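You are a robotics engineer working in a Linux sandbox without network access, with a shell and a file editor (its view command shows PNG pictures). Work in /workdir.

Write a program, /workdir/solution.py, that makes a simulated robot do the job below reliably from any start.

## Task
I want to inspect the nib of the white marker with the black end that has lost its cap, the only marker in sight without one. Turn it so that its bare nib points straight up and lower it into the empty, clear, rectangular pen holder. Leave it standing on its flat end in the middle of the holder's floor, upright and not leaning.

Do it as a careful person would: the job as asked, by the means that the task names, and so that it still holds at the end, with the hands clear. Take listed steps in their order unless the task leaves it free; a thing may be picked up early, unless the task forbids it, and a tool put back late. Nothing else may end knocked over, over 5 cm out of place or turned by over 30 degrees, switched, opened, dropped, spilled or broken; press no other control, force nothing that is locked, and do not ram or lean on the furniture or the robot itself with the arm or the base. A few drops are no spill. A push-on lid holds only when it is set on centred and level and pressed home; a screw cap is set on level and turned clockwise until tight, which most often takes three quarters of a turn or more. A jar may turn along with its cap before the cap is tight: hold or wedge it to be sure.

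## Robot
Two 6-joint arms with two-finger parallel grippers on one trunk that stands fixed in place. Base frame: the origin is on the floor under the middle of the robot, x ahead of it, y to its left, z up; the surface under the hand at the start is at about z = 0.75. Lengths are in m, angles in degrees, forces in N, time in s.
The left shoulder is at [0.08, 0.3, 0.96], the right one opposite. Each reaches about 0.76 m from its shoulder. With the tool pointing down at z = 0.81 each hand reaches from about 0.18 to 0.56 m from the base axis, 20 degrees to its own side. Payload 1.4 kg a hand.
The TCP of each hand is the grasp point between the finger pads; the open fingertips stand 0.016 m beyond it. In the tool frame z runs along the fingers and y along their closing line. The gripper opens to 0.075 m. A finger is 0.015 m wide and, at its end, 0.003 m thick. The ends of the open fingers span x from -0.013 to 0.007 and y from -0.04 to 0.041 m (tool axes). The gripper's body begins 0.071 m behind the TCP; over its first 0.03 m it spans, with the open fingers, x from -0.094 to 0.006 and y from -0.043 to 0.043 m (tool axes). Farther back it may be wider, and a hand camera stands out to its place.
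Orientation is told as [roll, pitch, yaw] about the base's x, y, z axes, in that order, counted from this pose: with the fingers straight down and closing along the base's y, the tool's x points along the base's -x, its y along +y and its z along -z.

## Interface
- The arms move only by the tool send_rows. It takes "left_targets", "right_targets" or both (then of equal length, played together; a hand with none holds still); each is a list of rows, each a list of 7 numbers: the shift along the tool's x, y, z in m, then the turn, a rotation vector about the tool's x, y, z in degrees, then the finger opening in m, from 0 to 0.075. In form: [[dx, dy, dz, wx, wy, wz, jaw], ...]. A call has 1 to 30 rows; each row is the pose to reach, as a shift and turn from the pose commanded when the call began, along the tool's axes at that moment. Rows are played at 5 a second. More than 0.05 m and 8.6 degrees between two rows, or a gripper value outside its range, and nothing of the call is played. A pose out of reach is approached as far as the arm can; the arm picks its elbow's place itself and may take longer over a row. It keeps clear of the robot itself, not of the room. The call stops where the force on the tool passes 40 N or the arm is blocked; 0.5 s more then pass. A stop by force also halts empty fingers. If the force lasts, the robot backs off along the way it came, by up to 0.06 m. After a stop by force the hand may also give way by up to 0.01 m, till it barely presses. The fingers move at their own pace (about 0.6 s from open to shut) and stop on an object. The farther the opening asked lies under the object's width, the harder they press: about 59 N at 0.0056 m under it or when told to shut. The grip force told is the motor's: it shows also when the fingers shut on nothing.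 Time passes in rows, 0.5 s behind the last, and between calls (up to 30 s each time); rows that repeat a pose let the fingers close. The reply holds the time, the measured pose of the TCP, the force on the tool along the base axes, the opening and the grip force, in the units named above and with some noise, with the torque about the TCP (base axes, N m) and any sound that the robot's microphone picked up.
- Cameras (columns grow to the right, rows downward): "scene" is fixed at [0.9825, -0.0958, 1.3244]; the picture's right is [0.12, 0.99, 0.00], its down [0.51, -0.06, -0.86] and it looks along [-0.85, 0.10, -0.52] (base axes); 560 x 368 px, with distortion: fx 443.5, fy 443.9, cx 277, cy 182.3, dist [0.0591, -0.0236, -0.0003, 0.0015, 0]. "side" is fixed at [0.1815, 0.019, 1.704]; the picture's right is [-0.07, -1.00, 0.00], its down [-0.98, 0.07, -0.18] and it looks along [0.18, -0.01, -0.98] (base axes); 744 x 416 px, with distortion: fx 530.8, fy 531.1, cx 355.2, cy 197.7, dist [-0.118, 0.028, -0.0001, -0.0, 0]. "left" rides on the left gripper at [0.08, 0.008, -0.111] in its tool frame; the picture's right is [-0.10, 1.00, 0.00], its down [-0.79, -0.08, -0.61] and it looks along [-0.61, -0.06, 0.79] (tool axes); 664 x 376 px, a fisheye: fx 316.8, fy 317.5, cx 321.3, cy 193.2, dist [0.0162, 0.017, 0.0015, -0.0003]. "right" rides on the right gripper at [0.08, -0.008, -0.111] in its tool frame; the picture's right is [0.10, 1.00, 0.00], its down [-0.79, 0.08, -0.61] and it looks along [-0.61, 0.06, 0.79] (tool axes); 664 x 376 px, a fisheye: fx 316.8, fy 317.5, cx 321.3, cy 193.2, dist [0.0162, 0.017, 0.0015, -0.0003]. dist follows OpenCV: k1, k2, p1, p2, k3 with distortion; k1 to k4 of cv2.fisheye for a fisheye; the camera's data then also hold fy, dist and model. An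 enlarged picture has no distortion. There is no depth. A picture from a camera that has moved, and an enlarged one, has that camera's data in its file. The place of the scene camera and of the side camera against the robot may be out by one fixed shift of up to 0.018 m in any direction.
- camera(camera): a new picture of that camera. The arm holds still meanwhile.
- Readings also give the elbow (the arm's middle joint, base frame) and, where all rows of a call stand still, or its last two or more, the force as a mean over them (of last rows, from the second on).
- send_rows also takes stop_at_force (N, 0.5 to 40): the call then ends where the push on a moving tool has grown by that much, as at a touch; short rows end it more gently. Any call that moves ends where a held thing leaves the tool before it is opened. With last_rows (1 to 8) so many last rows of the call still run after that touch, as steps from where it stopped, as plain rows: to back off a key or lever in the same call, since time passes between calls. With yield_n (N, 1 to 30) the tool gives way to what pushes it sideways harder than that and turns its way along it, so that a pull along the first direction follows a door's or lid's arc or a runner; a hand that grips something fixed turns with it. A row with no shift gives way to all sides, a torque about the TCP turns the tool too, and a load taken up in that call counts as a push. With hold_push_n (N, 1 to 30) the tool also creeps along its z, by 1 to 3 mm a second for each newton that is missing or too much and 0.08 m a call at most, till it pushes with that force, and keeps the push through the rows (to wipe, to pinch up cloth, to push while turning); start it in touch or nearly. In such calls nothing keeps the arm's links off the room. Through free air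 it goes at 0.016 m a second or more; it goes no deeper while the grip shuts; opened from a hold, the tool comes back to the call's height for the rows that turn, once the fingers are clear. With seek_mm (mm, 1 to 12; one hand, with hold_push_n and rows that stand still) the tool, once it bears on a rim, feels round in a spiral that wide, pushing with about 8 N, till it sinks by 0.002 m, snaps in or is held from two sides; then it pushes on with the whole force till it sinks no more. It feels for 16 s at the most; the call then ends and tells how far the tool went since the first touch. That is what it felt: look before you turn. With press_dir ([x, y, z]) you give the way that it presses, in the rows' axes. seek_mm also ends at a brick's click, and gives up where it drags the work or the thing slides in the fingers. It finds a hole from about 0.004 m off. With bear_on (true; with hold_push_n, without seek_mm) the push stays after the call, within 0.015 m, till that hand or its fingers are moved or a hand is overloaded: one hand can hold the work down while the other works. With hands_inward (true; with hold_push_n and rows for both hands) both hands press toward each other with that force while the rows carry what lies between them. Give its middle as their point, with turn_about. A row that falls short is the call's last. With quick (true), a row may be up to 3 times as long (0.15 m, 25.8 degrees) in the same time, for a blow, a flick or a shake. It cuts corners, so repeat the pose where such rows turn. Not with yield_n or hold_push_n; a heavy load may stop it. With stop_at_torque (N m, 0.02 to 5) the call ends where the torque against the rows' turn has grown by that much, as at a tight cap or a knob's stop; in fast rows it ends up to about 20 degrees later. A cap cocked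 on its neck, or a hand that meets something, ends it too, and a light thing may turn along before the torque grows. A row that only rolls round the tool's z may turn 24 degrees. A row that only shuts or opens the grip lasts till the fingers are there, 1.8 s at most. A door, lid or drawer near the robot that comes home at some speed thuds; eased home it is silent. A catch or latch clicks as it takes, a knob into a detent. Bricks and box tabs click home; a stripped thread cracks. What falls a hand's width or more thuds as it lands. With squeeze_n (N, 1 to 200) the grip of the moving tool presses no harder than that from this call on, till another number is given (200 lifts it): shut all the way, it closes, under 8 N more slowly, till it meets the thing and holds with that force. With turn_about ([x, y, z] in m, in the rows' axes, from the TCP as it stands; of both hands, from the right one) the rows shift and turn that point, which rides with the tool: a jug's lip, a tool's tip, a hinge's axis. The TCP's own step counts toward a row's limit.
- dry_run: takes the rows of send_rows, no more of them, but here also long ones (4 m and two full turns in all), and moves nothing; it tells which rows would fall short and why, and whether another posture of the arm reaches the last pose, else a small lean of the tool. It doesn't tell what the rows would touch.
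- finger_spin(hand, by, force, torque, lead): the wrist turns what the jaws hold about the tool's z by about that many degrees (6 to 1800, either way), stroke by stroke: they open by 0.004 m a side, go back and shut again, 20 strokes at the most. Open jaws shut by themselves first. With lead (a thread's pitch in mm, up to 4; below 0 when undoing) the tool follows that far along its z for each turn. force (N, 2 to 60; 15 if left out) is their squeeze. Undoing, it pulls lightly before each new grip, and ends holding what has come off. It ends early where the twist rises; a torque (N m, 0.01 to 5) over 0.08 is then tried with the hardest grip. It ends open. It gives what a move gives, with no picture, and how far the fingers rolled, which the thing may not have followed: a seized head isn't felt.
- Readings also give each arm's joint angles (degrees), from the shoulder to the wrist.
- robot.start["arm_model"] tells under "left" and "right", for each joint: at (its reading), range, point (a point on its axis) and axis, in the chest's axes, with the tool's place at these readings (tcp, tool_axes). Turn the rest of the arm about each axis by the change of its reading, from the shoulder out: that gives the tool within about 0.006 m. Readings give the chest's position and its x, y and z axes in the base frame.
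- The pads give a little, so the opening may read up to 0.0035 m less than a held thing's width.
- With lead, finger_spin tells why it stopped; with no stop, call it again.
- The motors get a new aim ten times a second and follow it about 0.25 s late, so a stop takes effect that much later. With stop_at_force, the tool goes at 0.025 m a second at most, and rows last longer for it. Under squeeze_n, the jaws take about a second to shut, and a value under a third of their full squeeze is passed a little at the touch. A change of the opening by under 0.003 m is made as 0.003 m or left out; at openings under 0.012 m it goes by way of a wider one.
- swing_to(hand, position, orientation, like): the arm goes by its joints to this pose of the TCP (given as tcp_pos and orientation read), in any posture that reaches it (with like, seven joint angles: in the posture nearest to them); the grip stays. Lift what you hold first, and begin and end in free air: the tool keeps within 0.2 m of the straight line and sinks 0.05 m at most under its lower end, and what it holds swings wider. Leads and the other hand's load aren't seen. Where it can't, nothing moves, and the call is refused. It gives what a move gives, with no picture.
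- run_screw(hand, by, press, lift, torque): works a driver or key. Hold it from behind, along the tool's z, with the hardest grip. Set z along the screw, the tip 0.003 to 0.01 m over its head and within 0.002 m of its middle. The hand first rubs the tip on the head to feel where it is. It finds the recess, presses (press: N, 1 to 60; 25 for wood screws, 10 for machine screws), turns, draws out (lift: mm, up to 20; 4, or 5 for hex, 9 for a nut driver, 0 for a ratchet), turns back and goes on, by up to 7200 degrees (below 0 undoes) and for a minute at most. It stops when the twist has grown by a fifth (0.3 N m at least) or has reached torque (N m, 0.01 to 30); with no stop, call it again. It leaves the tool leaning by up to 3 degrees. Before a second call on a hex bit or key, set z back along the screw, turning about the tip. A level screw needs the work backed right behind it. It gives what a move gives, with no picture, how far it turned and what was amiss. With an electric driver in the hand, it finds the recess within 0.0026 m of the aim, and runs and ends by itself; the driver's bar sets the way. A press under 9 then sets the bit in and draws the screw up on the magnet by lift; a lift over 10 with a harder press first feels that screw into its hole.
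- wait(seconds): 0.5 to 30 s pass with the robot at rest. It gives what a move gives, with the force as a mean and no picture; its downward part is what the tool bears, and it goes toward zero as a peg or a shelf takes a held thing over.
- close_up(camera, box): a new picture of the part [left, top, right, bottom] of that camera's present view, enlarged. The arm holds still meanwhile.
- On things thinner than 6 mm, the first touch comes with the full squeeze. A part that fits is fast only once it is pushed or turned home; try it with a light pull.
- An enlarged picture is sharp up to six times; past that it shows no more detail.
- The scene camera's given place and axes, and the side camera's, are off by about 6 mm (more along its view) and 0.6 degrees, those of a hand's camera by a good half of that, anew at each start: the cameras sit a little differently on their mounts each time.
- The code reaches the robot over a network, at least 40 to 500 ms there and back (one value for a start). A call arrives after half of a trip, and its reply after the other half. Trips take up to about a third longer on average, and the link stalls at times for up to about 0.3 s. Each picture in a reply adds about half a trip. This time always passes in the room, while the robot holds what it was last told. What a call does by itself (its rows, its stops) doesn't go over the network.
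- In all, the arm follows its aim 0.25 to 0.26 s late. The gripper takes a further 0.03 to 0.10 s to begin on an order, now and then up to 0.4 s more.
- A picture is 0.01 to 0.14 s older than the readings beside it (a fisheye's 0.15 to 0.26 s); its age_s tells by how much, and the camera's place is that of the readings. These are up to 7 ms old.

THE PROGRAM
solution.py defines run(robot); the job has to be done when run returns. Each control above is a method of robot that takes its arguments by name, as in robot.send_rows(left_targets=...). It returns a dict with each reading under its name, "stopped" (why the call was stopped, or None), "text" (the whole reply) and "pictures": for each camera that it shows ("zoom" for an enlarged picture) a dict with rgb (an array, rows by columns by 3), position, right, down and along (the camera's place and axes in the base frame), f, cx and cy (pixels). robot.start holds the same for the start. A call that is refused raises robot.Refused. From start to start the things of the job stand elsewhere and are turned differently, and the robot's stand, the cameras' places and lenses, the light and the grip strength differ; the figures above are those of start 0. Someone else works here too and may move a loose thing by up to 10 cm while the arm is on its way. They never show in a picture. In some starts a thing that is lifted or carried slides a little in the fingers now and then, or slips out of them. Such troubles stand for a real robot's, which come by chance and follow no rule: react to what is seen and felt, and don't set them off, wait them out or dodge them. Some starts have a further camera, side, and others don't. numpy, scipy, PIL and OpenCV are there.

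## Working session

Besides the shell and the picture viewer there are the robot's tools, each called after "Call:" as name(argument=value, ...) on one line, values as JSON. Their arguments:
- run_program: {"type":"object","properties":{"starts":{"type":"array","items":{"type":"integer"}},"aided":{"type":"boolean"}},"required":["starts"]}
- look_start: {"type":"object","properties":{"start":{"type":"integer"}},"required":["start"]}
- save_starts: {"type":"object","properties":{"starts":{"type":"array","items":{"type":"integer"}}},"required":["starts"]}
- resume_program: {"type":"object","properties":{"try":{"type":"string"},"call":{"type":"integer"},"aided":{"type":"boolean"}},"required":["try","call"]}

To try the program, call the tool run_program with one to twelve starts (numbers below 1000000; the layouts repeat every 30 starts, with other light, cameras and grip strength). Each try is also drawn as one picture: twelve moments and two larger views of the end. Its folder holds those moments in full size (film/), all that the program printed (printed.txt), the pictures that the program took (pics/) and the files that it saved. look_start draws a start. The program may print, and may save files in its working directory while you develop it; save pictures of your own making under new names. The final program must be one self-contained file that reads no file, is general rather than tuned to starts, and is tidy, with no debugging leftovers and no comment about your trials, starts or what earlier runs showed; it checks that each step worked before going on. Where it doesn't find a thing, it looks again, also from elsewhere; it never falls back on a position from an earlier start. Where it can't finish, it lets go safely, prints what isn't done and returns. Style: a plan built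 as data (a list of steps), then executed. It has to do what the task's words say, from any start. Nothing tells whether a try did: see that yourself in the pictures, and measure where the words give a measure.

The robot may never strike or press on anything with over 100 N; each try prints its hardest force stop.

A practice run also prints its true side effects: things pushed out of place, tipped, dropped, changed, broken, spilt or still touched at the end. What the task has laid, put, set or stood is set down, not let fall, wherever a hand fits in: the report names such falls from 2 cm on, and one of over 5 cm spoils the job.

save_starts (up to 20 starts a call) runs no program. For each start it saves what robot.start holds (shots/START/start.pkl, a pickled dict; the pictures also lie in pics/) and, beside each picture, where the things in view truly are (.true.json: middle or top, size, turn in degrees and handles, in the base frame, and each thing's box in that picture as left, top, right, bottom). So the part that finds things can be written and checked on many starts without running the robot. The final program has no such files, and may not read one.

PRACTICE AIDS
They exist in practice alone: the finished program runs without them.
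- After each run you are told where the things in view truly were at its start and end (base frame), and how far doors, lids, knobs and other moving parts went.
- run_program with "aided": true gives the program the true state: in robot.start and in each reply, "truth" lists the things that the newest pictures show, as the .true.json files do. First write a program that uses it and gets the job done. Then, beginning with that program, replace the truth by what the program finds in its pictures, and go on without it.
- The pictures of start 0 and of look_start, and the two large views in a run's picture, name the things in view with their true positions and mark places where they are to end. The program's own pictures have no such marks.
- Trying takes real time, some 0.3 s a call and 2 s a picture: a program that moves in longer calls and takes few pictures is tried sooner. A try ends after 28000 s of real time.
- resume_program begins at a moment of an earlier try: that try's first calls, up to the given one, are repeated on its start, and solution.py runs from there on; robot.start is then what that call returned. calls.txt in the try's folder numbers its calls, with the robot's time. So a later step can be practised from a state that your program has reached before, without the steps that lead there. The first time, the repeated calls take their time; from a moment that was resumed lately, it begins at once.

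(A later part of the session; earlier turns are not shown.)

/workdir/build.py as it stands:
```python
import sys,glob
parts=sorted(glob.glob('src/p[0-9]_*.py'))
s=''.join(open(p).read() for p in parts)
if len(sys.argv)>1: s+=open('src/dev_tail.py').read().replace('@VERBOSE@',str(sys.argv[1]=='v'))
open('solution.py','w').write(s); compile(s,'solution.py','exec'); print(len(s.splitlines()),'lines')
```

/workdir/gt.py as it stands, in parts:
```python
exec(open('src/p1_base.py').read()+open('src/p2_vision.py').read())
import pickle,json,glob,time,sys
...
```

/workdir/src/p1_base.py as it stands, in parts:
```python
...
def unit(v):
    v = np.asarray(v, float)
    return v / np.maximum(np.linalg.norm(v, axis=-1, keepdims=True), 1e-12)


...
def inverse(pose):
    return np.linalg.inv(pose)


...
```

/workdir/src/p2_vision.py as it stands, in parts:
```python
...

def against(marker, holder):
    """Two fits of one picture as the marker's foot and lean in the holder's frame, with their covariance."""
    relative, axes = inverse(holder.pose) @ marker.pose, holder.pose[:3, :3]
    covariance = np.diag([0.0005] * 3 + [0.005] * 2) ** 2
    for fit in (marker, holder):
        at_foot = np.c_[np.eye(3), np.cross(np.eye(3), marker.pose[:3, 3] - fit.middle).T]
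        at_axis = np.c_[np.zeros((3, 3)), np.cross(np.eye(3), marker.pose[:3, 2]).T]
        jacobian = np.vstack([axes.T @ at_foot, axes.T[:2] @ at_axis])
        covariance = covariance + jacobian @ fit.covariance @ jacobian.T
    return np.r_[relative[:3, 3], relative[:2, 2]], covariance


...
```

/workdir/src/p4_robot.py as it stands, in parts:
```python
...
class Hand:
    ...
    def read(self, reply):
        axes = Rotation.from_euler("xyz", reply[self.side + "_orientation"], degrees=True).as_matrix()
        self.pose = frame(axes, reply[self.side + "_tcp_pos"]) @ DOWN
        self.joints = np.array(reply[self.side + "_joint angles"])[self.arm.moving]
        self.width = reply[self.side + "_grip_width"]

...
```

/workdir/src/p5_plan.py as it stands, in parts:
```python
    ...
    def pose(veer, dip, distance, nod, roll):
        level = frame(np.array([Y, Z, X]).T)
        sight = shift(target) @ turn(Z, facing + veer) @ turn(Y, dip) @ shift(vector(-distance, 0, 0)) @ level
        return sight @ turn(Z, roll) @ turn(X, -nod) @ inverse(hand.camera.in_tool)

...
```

```bash
cd /workdir && cat src/p5_plan.py src/p6_steps.py
```

```text
# ---------------------------------------------------------------- planning

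SQUEEZE = 30
APPROACH_OPENING = 0.045
RELEASE_OPENING = 0.03
PICK_OUTLOOK = shift([0.04, 0, -0.08])
STAND_OFF = shift(-0.08 * Z)
HOVER = HOLDER_HEIGHT + 0.025
PARKED = np.array([0.0, 5.0, 85.0, 60.0, 90.0, 0.0])


def lower_grip(height, lean, roll, flip):
    """The tool in the lying marker's frame, from above, its fingertips just clear of the desk."""
    depth = 0.005 - 0.0065 * np.abs(np.sin(np.radians(lean))) - 0.012 * np.abs(np.sin(np.radians(roll)))
    return turn(Z, roll) @ shift(vector(-depth, 0, height)) @ turn(Y, -90 - lean) @ turn(Z, flip) @ shift(-0.016 * Z)


def upper_grip(slant):
    """The tool in the marker's frame, on the barrel's upper end, slanting so that its camera sees the barrel."""
    return shift([-0.004, 0, 0.099]) @ turn(Y, -slant) @ DOWN


def optimise(rate, *ranges):
    """Random search. rate gives margins (1: ample, below 0: impossible) and a cost; None if nothing is possible."""
    rng = np.random.default_rng(0)
    low, high = np.array(ranges, float).T
    samples = rng.uniform(low, high, (40 * len(ranges) ** 2, len(ranges)))
    for spread in (0.15, 0.07, 0.03, 0.0):
        margins, cost = rate(*samples.T)
        margin = np.minimum(np.min(margins, 0), 1)
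        order = np.argsort(-np.where(margin > 0, 10 + margin - cost, margin))
        best, possible = samples[order[0]], margin[order[0]] > 0
        samples = np.repeat(samples[order[:8]], 6 * len(ranges), 0)
        samples[1:] = np.clip(samples[1:] + rng.normal(size=samples[1:].shape) * (high - low) * spread, low, high)
    return best if possible else None


def plan_pick(hand, marker, holder, flip, leans):
    """A grip on the lying marker, in its frame."""
    def rate(height, lean, roll):
        tool = marker @ lower_grip(height, lean, roll, flip)
        margins = []
        for pose in (tool, tool @ PICK_OUTLOOK):
            joints, spare = hand.arm.solve(pose)
            balls = hand.arm.balls(joints, APPROACH_OPENING)
            margins += [spare / 8, (gap_to_holder(balls, holder) - 0.008) / 0.02,
                        (gap_to_desk(balls[:, 2 * len(FINGER_BALLS):]) - 0.015) / 0.01]
        return margins, np.abs(lean) / 40 + np.abs(roll) / 30 + np.abs(height - 0.042) / 0.03

    best = optimise(rate, (0.028, 0.046), leans, (-20, 20))
    return None if best is None else lower_grip(*best, flip)


def plan_stand(hand, holder, slants, other_side):
    """The slant of the upper grip and the way the hand faces while it lowers the marker."""
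    def rate(slant, facing):
        margins = []
        for height in (HOLDER_FLOOR, HOVER):
            tool = shift(place(holder, height * Z)) @ turn(Z, facing) @ upper_grip(slant)
            margins.append(hand.arm.solve(tool)[1] / 8)
        skew = np.abs(np.sin(np.radians(2 * (facing - heading(holder[:3, 0])))))
        return margins, np.abs(slant - 36) / 60 + 0.1 * skew + np.abs(facing - 25 * other_side) / 150

    return optimise(rate, slants, (-75, 75))


def plan_hand_over(giver, taker, held, slant, holder):
    """The giver's tool pose, and the marker's pose spun to suit the taker."""
    def poses(x, y, z, roll, pitch, giver_spin, taker_spin):
        marker = shift(vector(x, y, z)) @ turn(X, roll) @ turn(Y, pitch) @ shift(-MARKER_MIDDLE)
        return marker @ turn(Z, giver_spin) @ inverse(held), marker @ turn(Z, taker_spin)

    def rate(x, y, z, roll, pitch, *spins):
        tool, marker = poses(x, y, z, roll, pitch, *spins)
        margins, bulk = [], []
        for hand, pose in ((giver, tool), (taker, marker @ upper_grip(slant))):
            joints, spare = hand.arm.solve(pose)
            bulk.append(hand.arm.balls(joints, 0.04))
            margins += [spare / 8, hand.arm.solve(pose @ STAND_OFF, joints)[1] / 4,
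                        (gap_to_desk(bulk[-1]) - 0.035) / 0.02, (gap_to_holder(bulk[-1], holder) - 0.035) / 0.02]
        margins.append((gap_between(*bulk) - 0.012) / 0.02)
        return margins, (z - 0.85) / 0.3 + np.hypot(roll, pitch) / 200 + np.abs(x - 0.48) / 0.4

    best = optimise(rate, (0.4, 0.53), (-0.16, 0.16), (0.85, 0.97), (-50, 50), (-50, 50), (-180, 180), (-110, 110))
    return None if best is None else poses(*best)


def plan_view(hand, target, facing, holder, others):
    """A posture from which the hand's camera looks down on target, facing about this way."""
    def pose(veer, dip, distance, nod, roll):
        level = frame(np.array([Y, Z, X]).T)
        sight = shift(target) @ turn(Z, facing + veer) @ turn(Y, dip) @ shift(vector(-distance, 0, 0)) @ level
        return sight @ turn(Z, roll) @ turn(X, -nod) @ inverse(hand.camera.in_tool)

    def rate(veer, dip, distance, nod, roll):
        joints, spare = hand.arm.solve(pose(veer, dip, distance, nod, roll))
        balls = hand.arm.balls(joints, FULLY_OPEN, hand.held)
        gaps = np.minimum(np.minimum(gap_to_desk(balls), gap_to_holder(balls, holder)), gap_between(balls, others))
        cost = (veer / 50) ** 2 + (dip / 80) ** 2 + distance / 0.4 + (roll / 100) ** 2
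        return [spare / 4, (gaps - 0.04) / 0.015], cost

    best = optimise(rate, (-60, 60), (22, 65), (0.2, 0.42), (6, 18), (-30, 30))
    return None if best is None else hand.arm.solve(pose(*best))[0]


def plan_route(hand, goal, holder, others):
    """A fine series of postures to goal that keeps clear of desk, holder, trunk and other arm."""
    start = hand.arm.solve(hand.aim, hand.joints)[0]
    rng = np.random.default_rng(0)

    def curves(bends, count):
        t = np.linspace(0, 1, count)[:, None]
        bulge = 3 * t * (1 - t) * ((1 - t) * bends[:, None, 0] + t * bends[:, None, 1])
        return np.clip(start + t * (goal - start) + bulge, hand.arm.low + 6, hand.arm.high - 6)

    bends, count = np.zeros((1, 2, 6)), 25
    for spread in (0, 20, 20, 10, 5):
        bends = np.concatenate([bends, bends[:1] + rng.normal(size=(80 * (spread > 0), 2, 6)) * spread])
        paths = curves(bends, count)
        balls = hand.arm.balls(paths, max(hand.jaw, hand.width), hand.held)
        gaps = np.stack([gap_to_desk(balls), gap_to_holder(balls, holder), gap_to_holder(balls, shift(0.03 * Z) @ holder),
                         gap_to_trunk(balls), gap_between(balls, others)], -1)
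        ramp = np.linspace(0, 0.08, count)[:, None]
        wanted = np.minimum(0.045, np.minimum(gaps[:, :1] + ramp, gaps[:, -1:] + ramp[::-1]))
        lack = np.maximum(wanted - gaps, 0).max((1, 2))
        best = np.argmin(lack + 2e-5 * np.abs(np.diff(paths, axis=1)).sum((1, 2)))
        bends = bends[best:best + 1]
        if lack[best] < 0.004:
            break
    if lack[best] > 0.02:
        raise Setback(f"no clear way for the {hand.side} arm")
    return curves(bends, 300)[0]


# ------------------------------------------------------------------- steps

class Job:
    """What is known so far, and the moves and looks that the steps share."""

    def __init__(self, robot):
        self.hands = self.picker, self.setter = Hand(robot, "left"), Hand(robot, "right")
        self.fixed = [Camera(robot, name) for name in ("side", "scene") if name in robot.start["pictures"]]
        self.holder = shift(-Z)
        self.marker = self.slant = self.relative = None
        self.holder_in = {}

    def other(self, hand):
        return self.hands[hand is self.hands[0]]

    def travel(self, hand, joints):
        hand.sweep(plan_route(hand, joints, self.holder, self.other(hand).balls()))

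    def reach(self, hand, pose):
        joints, spare = hand.arm.solve(pose)
        if spare < -3:
            raise Setback(f"the {hand.side} arm cannot reach")
        self.travel(hand, joints)

    def park(self, hand):
        if np.abs(hand.joints - PARKED).max() > 3:
            self.travel(hand, PARKED)

    def cameras(self):
        """Every camera as it stands, then again with the free hands out of the way or over parts of the desk."""
        free = [hand for hand in self.hands if hand.held is None]
        yield from self.fixed + [hand.camera for hand in free]
        for hand in free:
            self.park(hand)
        yield from self.fixed
        for spot, hand in product(((0.48, 0.1), (0.48, -0.15), (0.5, 0.35), (0.5, -0.38)), free):
            facing = heading(np.array(spot) - hand.arm.points[0, :2])
            joints = plan_view(hand, (*spot, DESK + 0.1), facing, self.holder, self.other(hand).balls())
            if joints is not None:
                self.travel(hand, joints)
                yield hand.camera
                self.park(hand)

    def find(self, thing):
        for camera in self.cameras():
            pose = camera.search(thing)
            if pose is not None:
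                return pose
        raise Setback(f"the {thing.name} is nowhere to be seen")

    def close_in(self, hand, marker, grip):
        """Steer the open fingers onto the marker, looking again at each stage, and shut them."""
        for doubt, back in ((0.05, 0.04), (0.015, 0.015), (0.01, 0), (0.008, 0), (0.008, 0), (0.008, 0)):
            seen = hand.camera.track(MARKER, marker, doubt)
            if seen is None:
                raise Setback(f"the marker is not where the {hand.side} hand expected it")
            marker = along_axis(marker, seen[:3, 3], seen[:3, 2])
            miss = inverse(hand.pose) @ marker @ grip
            if np.all(np.abs(miss[:3, 3]) < (0.003, 0.004, 0.0025)) and apart(miss, np.eye(4))[1] < 5:
                hand.shut()
                hand.held = inverse(hand.pose) @ marker
                return
            hand.settle(marker @ grip @ shift(-back * Z), 0.002 + back / 10, tries=3)
        raise Setback(f"the {hand.side} hand could not be steered onto the marker")

    def check_grip(self, hand):
        """See how the marker sits in the fingers now."""
        guess = hand.pose @ hand.held
        seen = hand.camera.track(MARKER, guess, 0.015)
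        if seen is None:
            raise Setback(f"the marker does not show in the {hand.side} hand")
        hand.held = inverse(hand.pose) @ along_axis(guess, seen[:3, 3], seen[:3, 2])

    def sighting(self, camera, doubt):
        """The marker's foot and lean in the holder's frame, or None unless the camera shows both things."""
        own = camera.hand is self.setter
        thing = MARKER if own else MARKER_BASE
        holder = self.setter.pose @ self.setter.held @ inverse(self.relative) if own else self.holder_in[camera]
        points = np.vstack([HOLDER.outline().points, place(self.relative, thing.outline(X).points)])
        view = camera.close_up(place(holder, points), 0.006 + doubt)
        if view is None:
            return None
        holder_fit = fit_widely(view, HOLDER.outline, holder, doubt if own else 0.008)
        marker_fit = fit_widely(view, thing.outline, (holder if own else holder_fit.pose) @ self.relative,
                                0.008 if own else doubt)
        if not (convincing(HOLDER, holder_fit) and convincing(thing, marker_fit)):
            return None
        return against(marker_fit, holder_fit)

    def sight(self, doubt):
        """Measure the marker against the holder with every camera that shows both."""
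        estimates = [s for s in (self.sighting(c, doubt) for c in [*self.holder_in, self.setter.camera]) if s]
        if not estimates:
            raise Setback("no camera shows the marker with the pen holder")
        expected = np.r_[self.relative[:3, 3], self.relative[:2, 2]], np.diag([doubt / 2] * 3 + [5 * doubt] * 2) ** 2
        *foot, lean_x, lean_y = fuse(estimates + [expected])
        self.relative = along_axis(self.relative, foot, [lean_x, lean_y, np.sqrt(1 - lean_x ** 2 - lean_y ** 2)])

    def errors(self):
        """How far the marker's foot is from the holder's middle, and how much it leans."""
        return np.linalg.norm(self.relative[:2, 3]), angle_between(self.relative[:3, 2], Z)

    def stand_at(self, height, tolerance, stride):
        """Bring the marker upright onto the holder's axis, its foot at this height over the desk."""
        hand = self.setter
        axes = turn(Z, heading(self.holder[:3, 0]))
        holder = shift((hand.pose @ hand.held - axes @ self.relative)[:3, 3]) @ axes
        held = inverse(hand.pose) @ holder @ self.relative
        hand.settle(holder @ along_axis(self.relative, height * Z, Z) @ inverse(held), tolerance, stride)
        self.relative = inverse(holder) @ hand.pose @ held


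def find_holder(job):
    job.holder = levelled(job.find(HOLDER))


def find_marker(job):
    marker = job.find(MARKER)
    job.marker = lying(place(marker, MARKER_MIDDLE), heading(marker[:3, 2]))


def pick_up(job):
    stand = plan_stand(job.setter, job.holder, (30, 52), 1)
    job.slant = stand[0]
    grip = plan_pick(job.picker, job.marker, job.holder, 0, (-5, 20))
    hand = job.picker
    hand.jaw = APPROACH_OPENING
    job.reach(hand, job.marker @ grip @ PICK_OUTLOOK)
    job.close_in(hand, job.marker, grip)
    hand.glide(shift(0.05 * Z) @ hand.pose, 0.01)


def turn_upright(job):
    job.check_grip(job.picker)
    meeting = plan_hand_over(job.picker, job.setter, job.picker.held, job.slant, job.holder)
    if meeting is None:
        raise Setback("the hands cannot meet with this grip")
    job.park(job.setter)
    job.reach(job.picker, meeting[0])
    job.marker = meeting[1]


def hand_over(job):
    giver, taker, grip = job.picker, job.setter, upper_grip(job.slant)
    job.check_grip(giver)
    marker = giver.pose @ giver.held
    marker = along_axis(job.marker, marker[:3, 3], marker[:3, 2])
    taker.jaw = APPROACH_OPENING
    job.reach(taker, marker @ grip @ STAND_OFF)
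    job.close_in(taker, marker, grip)
    giver.open_to(APPROACH_OPENING)
    giver.glide(giver.pose @ STAND_OFF)
    giver.jaw = FULLY_OPEN
    job.park(giver)


def watch_holder(job):
    watcher, setter = job.picker, job.setter
    job.check_grip(setter)
    stand = plan_stand(setter, job.holder, (job.slant, job.slant), 1)
    if stand is None:
        raise Setback("the pen holder is out of reach")
    spun = turn(Z, stand[1] - heading(job.holder[:3, 0]))
    job.relative = shift(HOVER * Z) @ spun
    job.reach(setter, job.holder @ job.relative @ inverse(setter.held))
    path = job.holder @ shift(np.outer([HOVER, HOLDER_FLOOR], Z)) @ spun @ inverse(setter.held)
    bulk = setter.arm.balls(setter.arm.solve(path, setter.joints)[0], RELEASE_OPENING).reshape(-1, 4)
    joints = plan_view(watcher, place(job.holder, 0.075 * Z), stand[1] - 90, job.holder, bulk)
    if joints is None:
        raise Setback("there is no room to watch the pen holder")
    job.travel(watcher, joints)
    job.holder_in = {}
    for camera in [watcher.camera] + [c for c in job.fixed if angle_between(c.first.eye - job.holder[:3, 3], Z) > 30]:
        seen = camera.track(HOLDER, job.holder, 0.06 if camera.hand else 0.04)
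        if seen is not None:
            job.holder_in[camera] = seen
    if watcher.camera not in job.holder_in:
        raise Setback("the pen holder is not where it was")
    job.sight(0.04)


def lower(job):
    for height, offset, lean in ((HOVER, 0.004, 3), (0.085, 0.005, 3), (0.045, 0.004, 2), (0.014, 0.002, 1.2)):
        for _ in range(5):
            job.stand_at(height, offset / 2, 0.01)
            job.sight(0.01)
            if np.all(np.array(job.errors()) < (offset, lean)):
                break
        else:
            raise Setback("the marker could not be lined up with the pen holder")
    job.stand_at(HOLDER_FLOOR - 0.001, 0.001, 0.003)
    job.sight(0.008)


def let_go(job):
    hand = job.setter
    for opening in (0.021, RELEASE_OPENING):
        hand.open_to(opening)


def move_clear(job):
    job.setter.glide(shift(0.07 * Z) @ job.setter.pose, 0.006)
    job.park(job.setter)
    job.park(job.picker)


PLAN = [find_holder, find_marker, pick_up, turn_upright, hand_over, watch_holder, lower, let_go, move_clear]


def run(robot):
    job = Job(robot)
    for step in PLAN:
        try:
            step(job)
        except Setback as setback:
            print(step.__name__, setback)
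            return
```

```bash
cd /workdir && cat src/dev_tail.py
```

```text
# ================= development only =================
import time, pickle
np.set_printoptions(precision=1, suppress=True, linewidth=200)
DEV = dict(truth={}, clock=0, n=0, cam=None, log=[], fits=[], last=None)
VERBOSE = @VERBOSE@; SAVE = True; DRY = False
_logf = open('dev.txt', 'w')
def say(*a, loud=False):
    s = ' '.join(str(x) for x in a)
    _logf.write(f"[{DEV['clock']:.0f} c{DEV['n']}] {s}\n"); _logf.flush()
    if loud or VERBOSE: print(f"[{DEV['clock']:.0f} c{DEV['n']}]", s)
class Wrap:
    def __init__(s, r):
        s.r = r; s.start = r.start; s.Refused = r.Refused; s.note(r.start)
    def note(s, x):
        for t in x.get('truth') or []: DEV['truth'][t['name']] = dict(t, n=DEV['n'])
        DEV['clock'] = x.get('clock', DEV['clock'])
    def __getattr__(s, k):
        f = getattr(s.r, k)
        def g(**kw):
            if k == 'send_rows' and DRY:
                y = s.r.dry_run(**{a: b for a, b in kw.items() if a.endswith('targets')}); DEV['n'] += 1
                _logf.write('      DRY ' + ' | '.join(l for l in y['text'].split('\n') if l and not l.startswith(('left_', 'right_', 'clock', 'chest')))[:600] + '\n')
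            x = f(**kw); DEV['n'] += 1; s.note(x)
            if k == 'send_rows':
                side = 'left' if 'left_targets' in kw else 'right'
                _logf.write(f"    c{DEV['n']} {side} rows {len(kw[side+'_targets'])} pos {np.array(x[side+'_tcp_pos'])*1000} w {x[side+'_grip_width']*1000:.1f} F {np.array(x[side+'_ft_force'])} q {np.delete(x[side+'_joint angles'], 2)}\n")
                extra = [l for l in x['text'].split('\n') if l and not l.startswith(('left_', 'right_', 'clock', 'chest', 'left joints allow', 'right joints allow'))]
                if extra: _logf.write('      ' + ' | '.join(extra)[:300] + '\n')
                if x['stopped']: say('STOPPED', x['stopped'], loud=True)
            else:
                DEV['cam'] = kw.get('camera'); p = list(x['pictures'].values())[0]; DEV['pic'] = p; DEV['im'] = None
            return x
        return g
_fit = fit_widely
def fit_widely(view, model, pose, doubt):
    t0 = time.time(); f = _fit(view, model, pose, doubt)
    kind = 'H' if model is holder_outline else 'M' if model is marker_outline else 'B'
    d = f.pose @ inverse(pose)
    if SAVE:
        cv2.imwrite(f"z{DEV['n']:03d}.png", DEV['pic']['rgb'][..., ::-1])
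        DEV['fits'].append(dict(n=DEV['n'], step=DEV.get('step'), cam=DEV['cam'], kind=kind, guess=pose, doubt=doubt, pose=f.pose, sup=support(f), eye=view.eye, truth={k: v for k, v in DEV['truth'].items() if k in ('black dry-wipe marker', 'pen holder')}, pic={k: v for k, v in DEV['pic'].items() if k != 'rgb'}))
        pickle.dump(DEV['fits'], open('fits.pkl', 'wb'))
    _logf.write(f"      fit c{DEV['n']} {DEV['cam']} {kind} sup {support(f):.2f} seen {f.seen.mean():.2f} moved {(f.middle - place(inverse(d), f.middle))*1000} {np.degrees(rotvec(d))} t {time.time()-t0:.1f}" + (f" nib {support(f, low=0.104):.2f} foot {support(f, high=0.01):.2f}" if kind != 'H' else '') + '\n')
    if DEV['im'] is None: DEV['im'] = np.ascontiguousarray(DEV['pic']['rgb'][..., ::-1])
    for u, s in zip(view.project(place(f.pose, f.outline.points)), f.support):
        if np.all(np.abs(u) < 3000): cv2.circle(DEV['im'], (int(u[0]*16), int(u[1]*16)), 24, (0, 200, 0) if s > .4 else (0, 0, 255), -1, cv2.LINE_AA, 4)
    cv2.imwrite(f"o{DEV['n']:03d}_{DEV['cam']}.jpg", DEV['im'])
    return f
_search = Camera.search
def search(s, thing):
    r = _search(s, thing); say('  search', s.name, thing.name, None if r is None else f"{place(r, 0.055*Z)*1000} z {r[:3,2]*100} yaw {heading(r[:3,0]):.0f}")
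    return r
Camera.search = search
def true_line():
    m, h = DEV['truth'].get('black dry-wipe marker'), DEV['truth'].get('pen holder')
    if not m or not h: return ''
    return f"TRUE mid {place(inverse(shift([*h['centre'][:2], DESK]) @ turn(Z, h['yaw'])), m['centre'])*1000} tilt {m.get('tilt')} hyaw {h['yaw']} (c{m['n']})"
_sighting = Job.sighting
def sighting(s, camera, slack):
    r = _sighting(s, camera, slack)
    say('   ', camera.name, None if r is None else f"mid {(r[0][:3] + 0.064*np.r_[r[0][3:], 1])*1000} axis {np.degrees(r[0][3:])} sd {np.sqrt(np.diag(r[1]))*[1e3,1e3,1e3,57,57]}")
    return r
Job.sighting = sighting
_sight = Job.sight
def sight(s, slack):
    p = s.relative
    _sight(s, slack); r = s.relative
    say(f"sight foot {r[:3,3]*1000} (pred {p[:3,3]*1000}) mid {place(r, 0.064*Z)*1000} axis {np.degrees(r[:2,2])} (pred {np.degrees(p[:2,2])})", true_line())
Job.sight = sight
_play = Hand.play
def play(s, poses, **k):
    q, sp = s.arm.solve(np.array(poses), s.joints)
    _logf.write(f"      want pos {poses[-1][:3,3]*1000} q {q[-1]} range {q.min(0)} {q.max(0)}\n")
    _play(s, poses, **k)
Hand.play = play
_settle = Hand.settle
def settle(s, goal, *a, **k):
    n = DEV['n']; _settle(s, goal, *a, **k)
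    say(f"  settle {s.side} calls {DEV['n']-n} miss {(s.pose-goal)[:3,3]*1000} {apart(s.pose, goal)[1]:.1f} lead {(s.aim-s.pose)[:3,3]*1000}")
Hand.settle = settle
_grip = Job.check_grip
def check_grip(s, hand):
    _grip(s, hand); say(f"held {hand.side} foot {hand.held[:3,3]*1000} axis {hand.held[:3,2]*100} w {hand.width*1000:.1f}")
Job.check_grip = check_grip
def _traced(f):
    def g(job):
        say('==', f.__name__); DEV['step'] = f.__name__; return f(job)
    g.__name__ = f.__name__
    return g
PLAN = [s._replace(action=_traced(s.action)) if hasattr(s, 'action') else _traced(s) for s in PLAN]
_run = run
def run(robot):
    _run(Wrap(robot)); say('end', true_line(), loud=True)
```

```bash
cd /workdir && python3 - <<'E'
import re
p='src/p2_vision.py'; s=open(p).read()
s=s.replace('''def against(marker, holder):
    """Two fits of one picture as the marker's foot and lean in the holder's frame, with their covariance."""
    relative, axes = inverse(holder.pose) @ marker.pose, holder.pose[:3, :3]
    covariance = np.diag([0.0005] * 3 + [0.005] * 2) ** 2
''','''def against(marker, holder, eye):
    """Two fits of one picture as the marker's foot and lean in the holder's frame, with their covariance."""
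    relative, axes = inverse(holder.pose) @ marker.pose, holder.pose[:3, :3]
    ray = unit(marker.middle - eye) @ axes
    blind = np.array([[*0.004 * ray, 0, 0], [0, 0, 0, *0.06 * unit(ray[:2])]])
    covariance = np.diag([0.0005] * 3 + [0.005] * 2) ** 2 + blind.T @ blind
''')
open(p,'w').write(s)
p='src/p6_steps.py'; s=open(p).read()
s=s.replace("against(marker_fit, holder_fit)","against(marker_fit, holder_fit, view.eye)")
open(p,'w').write(s)
E
python3 build.py q; ls runs | tail -8
```

```text
1111 lines
010_start0
011_start0
012_start0
013_start0
013_start18
013_start2
014_start18
014_start2
```

Call:
run_program(starts=[18,24,14,12,9,21], aided=true)

```text
start 18: the program ran to its end; ended at 112 s after 78 calls; force stops 0; side effects: none; picture: runs/015_start18/film.png
truly, at the start (base frame, m): black dry-wipe marker middle [0.457, 0.087, 0.758], turned -167.0 degrees; pen holder middle [0.575, -0.017, 0.801], turned 81.0 degrees; scale tare key middle [0.673, 0.335, 0.766], slid to -0.0 (shut 0.0, open 0.002); charging pad middle [0.65, -0.485, 0.754], turned -90.0 degrees; scale power key middle [0.688, 0.446, 0.766], slid to -0.0 (shut 0.0, open 0.002); desk scale middle [0.756, 0.38, 0.759], turned -98.0 degrees; exercise book's left page middle [0.739, 0.099, 0.754], its own corners [[0.627, 0.154, 0.753], [0.644, 0.017, 0.752], [0.852, 0.044, 0.752], [0.835, 0.18, 0.756]], 100% lying open; exercise book cover middle [0.74, 0.097, 0.752], turned to 0.0 degrees (shut 180.0, open 0.0); charging pad lead middle [0.751, -0.528, 0.752]
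truly, at the end (base frame, m): black dry-wipe marker middle [0.575, -0.016, 0.817], turned 112.0 degrees; pen holder middle [0.575, -0.017, 0.801], turned 81.0 degrees; scale tare key middle [0.673, 0.335, 0.766], slid to -0.0 (shut 0.0, open 0.002); scale power key middle [0.688, 0.446, 0.766], slid to -0.0 (shut 0.0, open 0.002); charging pad middle [0.65, -0.485, 0.754], turned -90.0 degrees; desk scale middle [0.756, 0.38, 0.759], turned -98.0 degrees
truly, parts that move: scale tare key slides from 0 (shut) to 2 (open) mm: -0 at the start, -0 to -0 on the way, -0 at the end; scale power key slides from 0 (shut) to 2 (open) mm: -0 at the start, -0 to -0 on the way, -0 at the end; exercise book cover turns from 180 (shut) to 0 (open) degrees: 0 at the start, 0 to 0 on the way, 0 at the end; controller back button slides from 0 (shut) to 2 (open) mm: -0 at the start, -0 to -0 on the way, -0 at the end; controller pairing button slides from 0 (shut) to 2 (open) mm: -0 at the start, -0 to -0 on the way, -0 at the end; thumb stick turns from 0 (shut) to 20 (open) degrees: 0 at the start, 0 to 0 on the way, 0 at the end
[112 c78] end TRUE mid [ 1.   0.2 67. ] tilt 0 hyaw 81.0 (c78)

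start 24: the program ran to its end; ended at 106 s after 71 calls; force stops 0; side effects: none; picture: runs/015_start24/film.png
truly, at the start (base frame, m): black dry-wipe marker middle [0.507, 0.037, 0.758], turned -167.0 degrees; pen holder middle [0.477, -0.218, 0.801], turned 19.0 degrees; right desk drawer middle [0.579, -0.22, 0.652], slid to 0.0 (shut 0.0, open 0.32); scale tare key middle [0.723, 0.285, 0.766], slid to -0.0 (shut 0.0, open 0.002); left desk drawer middle [0.579, 0.5, 0.652], slid to 0.0 (shut 0.0, open 0.32); scale power key middle [0.738, 0.396, 0.766], slid to -0.0 (shut 0.0, open 0.002); charging pad middle [0.7, -0.535, 0.754], turned -90.0 degrees; desk scale middle [0.806, 0.33, 0.759], turned -98.0 degrees
truly, at the end (base frame, m): black dry-wipe marker middle [0.479, -0.217, 0.817], turned 19.0 degrees; pen holder middle [0.477, -0.218, 0.801], turned 19.0 degrees; scale tare key middle [0.723, 0.285, 0.766], slid to -0.0 (shut 0.0, open 0.002); right desk drawer middle [0.579, -0.22, 0.652], slid to 0.0 (shut 0.0, open 0.32); scale power key middle [0.738, 0.396, 0.766], slid to -0.0 (shut 0.0, open 0.002)
truly, parts that move: right desk drawer slides from 0 (shut) to 320 (open) mm: 0 at the start, 0 to 0 on the way, 0 at the end; scale tare key slides from 0 (shut) to 2 (open) mm: -0 at the start, -0 to -0 on the way, -0 at the end; left desk drawer slides from 0 (shut) to 320 (open) mm: 0 at the start, 0 to 0 on the way, 0 at the end; scale power key slides from 0 (shut) to 2 (open) mm: -0 at the start, -0 to -0 on the way, -0 at the end; exercise book cover turns from 180 (shut) to 0 (open) degrees: 0 at the start, 0 to 0 on the way, 0 at the end
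[106 c71] end TRUE mid [ 2.2  0.3 67. ] tilt 0 hyaw 19.0 (c71)

start 14: the program ran to its end; ended at 105 s after 72 calls; force stops 0; side effects: none; picture: runs/015_start14/film.png
truly, at the start (base frame, m): black dry-wipe marker middle [0.507, 0.037, 0.758], turned -167.0 degrees; pen holder middle [0.519, -0.075, 0.801], turned 83.0 degrees; right desk drawer middle [0.579, -0.22, 0.652], slid to 0.0 (shut 0.0, open 0.32); scale tare key middle [0.723, 0.285, 0.766], slid to -0.0 (shut 0.0, open 0.002); left desk drawer middle [0.579, 0.5, 0.652], slid to 0.0 (shut 0.0, open 0.32); scale power key middle [0.738, 0.396, 0.766], slid to -0.0 (shut 0.0, open 0.002); charging pad middle [0.7, -0.535, 0.754], turned -90.0 degrees; desk scale middle [0.806, 0.33, 0.759], turned -98.0 degrees
truly, at the end (base frame, m): black dry-wipe marker middle [0.52, -0.074, 0.817], turned 49.0 degrees; pen holder middle [0.519, -0.075, 0.801], turned 83.0 degrees; scale tare key middle [0.723, 0.285, 0.766], slid to -0.0 (shut 0.0, open 0.002); scale power key middle [0.738, 0.396, 0.766], slid to -0.0 (shut 0.0, open 0.002); right desk drawer middle [0.579, -0.22, 0.652], slid to 0.0 (shut 0.0, open 0.32)
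truly, parts that move: right desk drawer slides from 0 (shut) to 320 (open) mm: 0 at the start, 0 to 0 on the way, 0 at the end; scale tare key slides from 0 (shut) to 2 (open) mm: -0 at the start, -0 to -0 on the way, -0 at the end; left desk drawer slides from 0 (shut) to 320 (open) mm: 0 at the start, 0 to 0 on the way, 0 at the end; scale power key slides from 0 (shut) to 2 (open) mm: -0 at the start, -0 to -0 on the way, -0 at the end; exercise book cover turns from 180 (shut) to 0 (open) degrees: 0 at the start, 0 to 0 on the way, 0 at the end
[106 c72] end TRUE mid [ 1.1 -0.9 67. ] tilt 0 hyaw 83.0 (c72)

start 12: the program ran to its end; ended at 111 s after 77 calls; force stops 0; side effects: none; picture: runs/015_start12/film.png
truly, at the start (base frame, m): black dry-wipe marker middle [0.407, 0.087, 0.758], turned -167.0 degrees; pen holder middle [0.466, -0.003, 0.801], turned 142.0 degrees; scale tare key middle [0.623, 0.335, 0.766], slid to -0.0 (shut 0.0, open 0.002); charging pad middle [0.6, -0.485, 0.754], turned -90.0 degrees; scale power key middle [0.638, 0.446, 0.766], slid to -0.0 (shut 0.0, open 0.002); desk scale middle [0.706, 0.38, 0.759], turned -98.0 degrees; exercise book's left page middle [0.689, 0.099, 0.754], its own corners [[0.577, 0.154, 0.753], [0.594, 0.017, 0.752], [0.802, 0.044, 0.752], [0.785, 0.18, 0.756]], 100% lying open; exercise book cover middle [0.69, 0.097, 0.752], turned to 0.0 degrees (shut 180.0, open 0.0); charging pad lead middle [0.701, -0.528, 0.752]; exercise book's right page middle [0.707, -0.04, 0.754], its own corners [[0.594, 0.016, 0.752], [0.611, -0.121, 0.754], [0.82, -0.095, 0.753], [0.802, 0.042, 0.752]], 100% lying open; exercise book middle [0.707, -0.041, 0.752], turned -83.0 degrees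; game controller middle [0.812, -0.237, 0.768], turned -90.0 degrees
truly, at the end (base frame, m): black dry-wipe marker middle [0.466, -0.005, 0.817], turned 73.0 degrees; pen holder middle [0.465, -0.005, 0.801], turned 140.0 degrees; scale tare key middle [0.623, 0.335, 0.766], slid to -0.0 (shut 0.0, open 0.002); charging pad middle [0.6, -0.485, 0.754], turned -90.0 degrees; scale power key middle [0.638, 0.446, 0.766], slid to -0.0 (shut 0.0, open 0.002); desk scale middle [0.706, 0.38, 0.759], turned -98.0 degrees; exercise book's left page middle [0.689, 0.099, 0.754], its own corners [[0.577, 0.154, 0.753], [0.594, 0.017, 0.752], [0.802, 0.044, 0.752], [0.785, 0.18, 0.756]], 100% lying open; exercise book cover middle [0.69, 0.097, 0.752], turned to 0.0 degrees (shut 180.0, open 0.0)
truly, parts that move: scale tare key slides from 0 (shut) to 2 (open) mm: -0 at the start, -0 to -0 on the way, -0 at the end; scale power key slides from 0 (shut) to 2 (open) mm: -0 at the start, -0 to -0 on the way, -0 at the end; exercise book cover turns from 180 (shut) to 0 (open) degrees: 0 at the start, 0 to 0 on the way, 0 at the end; controller back button slides from 0 (shut) to 2 (open) mm: -0 at the start, -0 to -0 on the way, -0 at the end
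[111 c77] end TRUE mid [-0.8 -0.6 67. ] tilt 0 hyaw 140.0 (c77)

start 9: the program ran to its end; ended at 135 s after 80 calls; force stops 0; side effects: none; picture: runs/015_start9/film.png
truly, at the start (base frame, m): black dry-wipe marker middle [0.457, 0.087, 0.758], turned -167.0 degrees; pen holder middle [0.513, -0.03, 0.801], turned -43.0 degrees; scale tare key middle [0.673, 0.335, 0.766], slid to -0.0 (shut 0.0, open 0.002); charging pad middle [0.65, -0.485, 0.754], turned -90.0 degrees; scale power key middle [0.688, 0.446, 0.766], slid to -0.0 (shut 0.0, open 0.002); desk scale middle [0.756, 0.38, 0.759], turned -98.0 degrees; exercise book's left page middle [0.739, 0.099, 0.754], its own corners [[0.627, 0.154, 0.753], [0.644, 0.017, 0.752], [0.852, 0.044, 0.752], [0.835, 0.18, 0.756]], 100% lying open; exercise book cover middle [0.74, 0.097, 0.752], turned to 0.0 degrees (shut 180.0, open 0.0); charging pad lead middle [0.751, -0.528, 0.752]
truly, at the end (base frame, m): black dry-wipe marker middle [0.514, -0.03, 0.817], turned 137.0 degrees; pen holder middle [0.513, -0.03, 0.801], turned -43.0 degrees; scale tare key middle [0.673, 0.335, 0.766], slid to -0.0 (shut 0.0, open 0.002); scale power key middle [0.688, 0.446, 0.766], slid to -0.0 (shut 0.0, open 0.002); charging pad middle [0.65, -0.485, 0.754], turned -90.0 degrees; desk scale middle [0.756, 0.38, 0.759], turned -98.0 degrees
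truly, parts that move: scale tare key slides from 0 (shut) to 2 (open) mm: -0 at the start, -0 to -0 on the way, -0 at the end; scale power key slides from 0 (shut) to 2 (open) mm: -0 at the start, -0 to -0 on the way, -0 at the end; exercise book cover turns from 180 (shut) to 0 (open) degrees: 0 at the start, 0 to 0 on the way, 0 at the end; thumb stick turns from 0 (shut) to 20 (open) degrees: 0 at the start, 0 to 0 on the way, 0 at the end
[135 c80] end TRUE mid [ 0.7  0.7 67. ] tilt 0 hyaw -43.0 (c80)

start 21: the program ran to its end; ended at 114 s after 82 calls; force stops 0; side effects: none; picture: runs/015_start21/film.png
truly, at the start (base frame, m): black dry-wipe marker middle [0.457, 0.137, 0.758], turned -167.0 degrees; pen holder middle [0.489, -0.004, 0.801], turned 95.0 degrees; scale tare key middle [0.673, 0.385, 0.766], slid to -0.0 (shut 0.0, open 0.002); charging pad middle [0.65, -0.435, 0.754], turned -90.0 degrees; right desk drawer middle [0.529, -0.12, 0.652], slid to 0.0 (shut 0.0, open 0.32); scale power key middle [0.688, 0.496, 0.766], slid to -0.0 (shut 0.0, open 0.002); exercise book's left page middle [0.739, 0.149, 0.754], its own corners [[0.627, 0.204, 0.753], [0.644, 0.067, 0.752], [0.852, 0.094, 0.752], [0.835, 0.23, 0.756]], 100% lying open; exercise book cover middle [0.74, 0.147, 0.752], turned to 0.0 degrees (shut 180.0, open 0.0); desk scale middle [0.756, 0.43, 0.759], turned -98.0 degrees; charging pad lead middle [0.751, -0.478, 0.752]
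truly, at the end (base frame, m): black dry-wipe marker middle [0.491, -0.003, 0.817], turned 102.0 degrees; pen holder middle [0.489, -0.004, 0.801], turned 95.0 degrees; scale tare key middle [0.673, 0.385, 0.766], slid to -0.0 (shut 0.0, open 0.002); charging pad middle [0.65, -0.435, 0.754], turned -90.0 degrees; scale power key middle [0.688, 0.496, 0.766], slid to -0.0 (shut 0.0, open 0.002); right desk drawer middle [0.529, -0.12, 0.652], slid to 0.0 (shut 0.0, open 0.32)
truly, parts that move: scale tare key slides from 0 (shut) to 2 (open) mm: -0 at the start, -0 to -0 on the way, -0 at the end; right desk drawer slides from 0 (shut) to 320 (open) mm: 0 at the start, 0 to 0 on the way, 0 at the end; scale power key slides from 0 (shut) to 2 (open) mm: -0 at the start, -0 to -0 on the way, -0 at the end; exercise book cover turns from 180 (shut) to 0 (open) degrees: 0 at the start, 0 to 0 on the way, 0 at the end
[114 c82] end TRUE mid [ 0.8 -2.1 67. ] tilt 0 hyaw 95.0 (c82)
```

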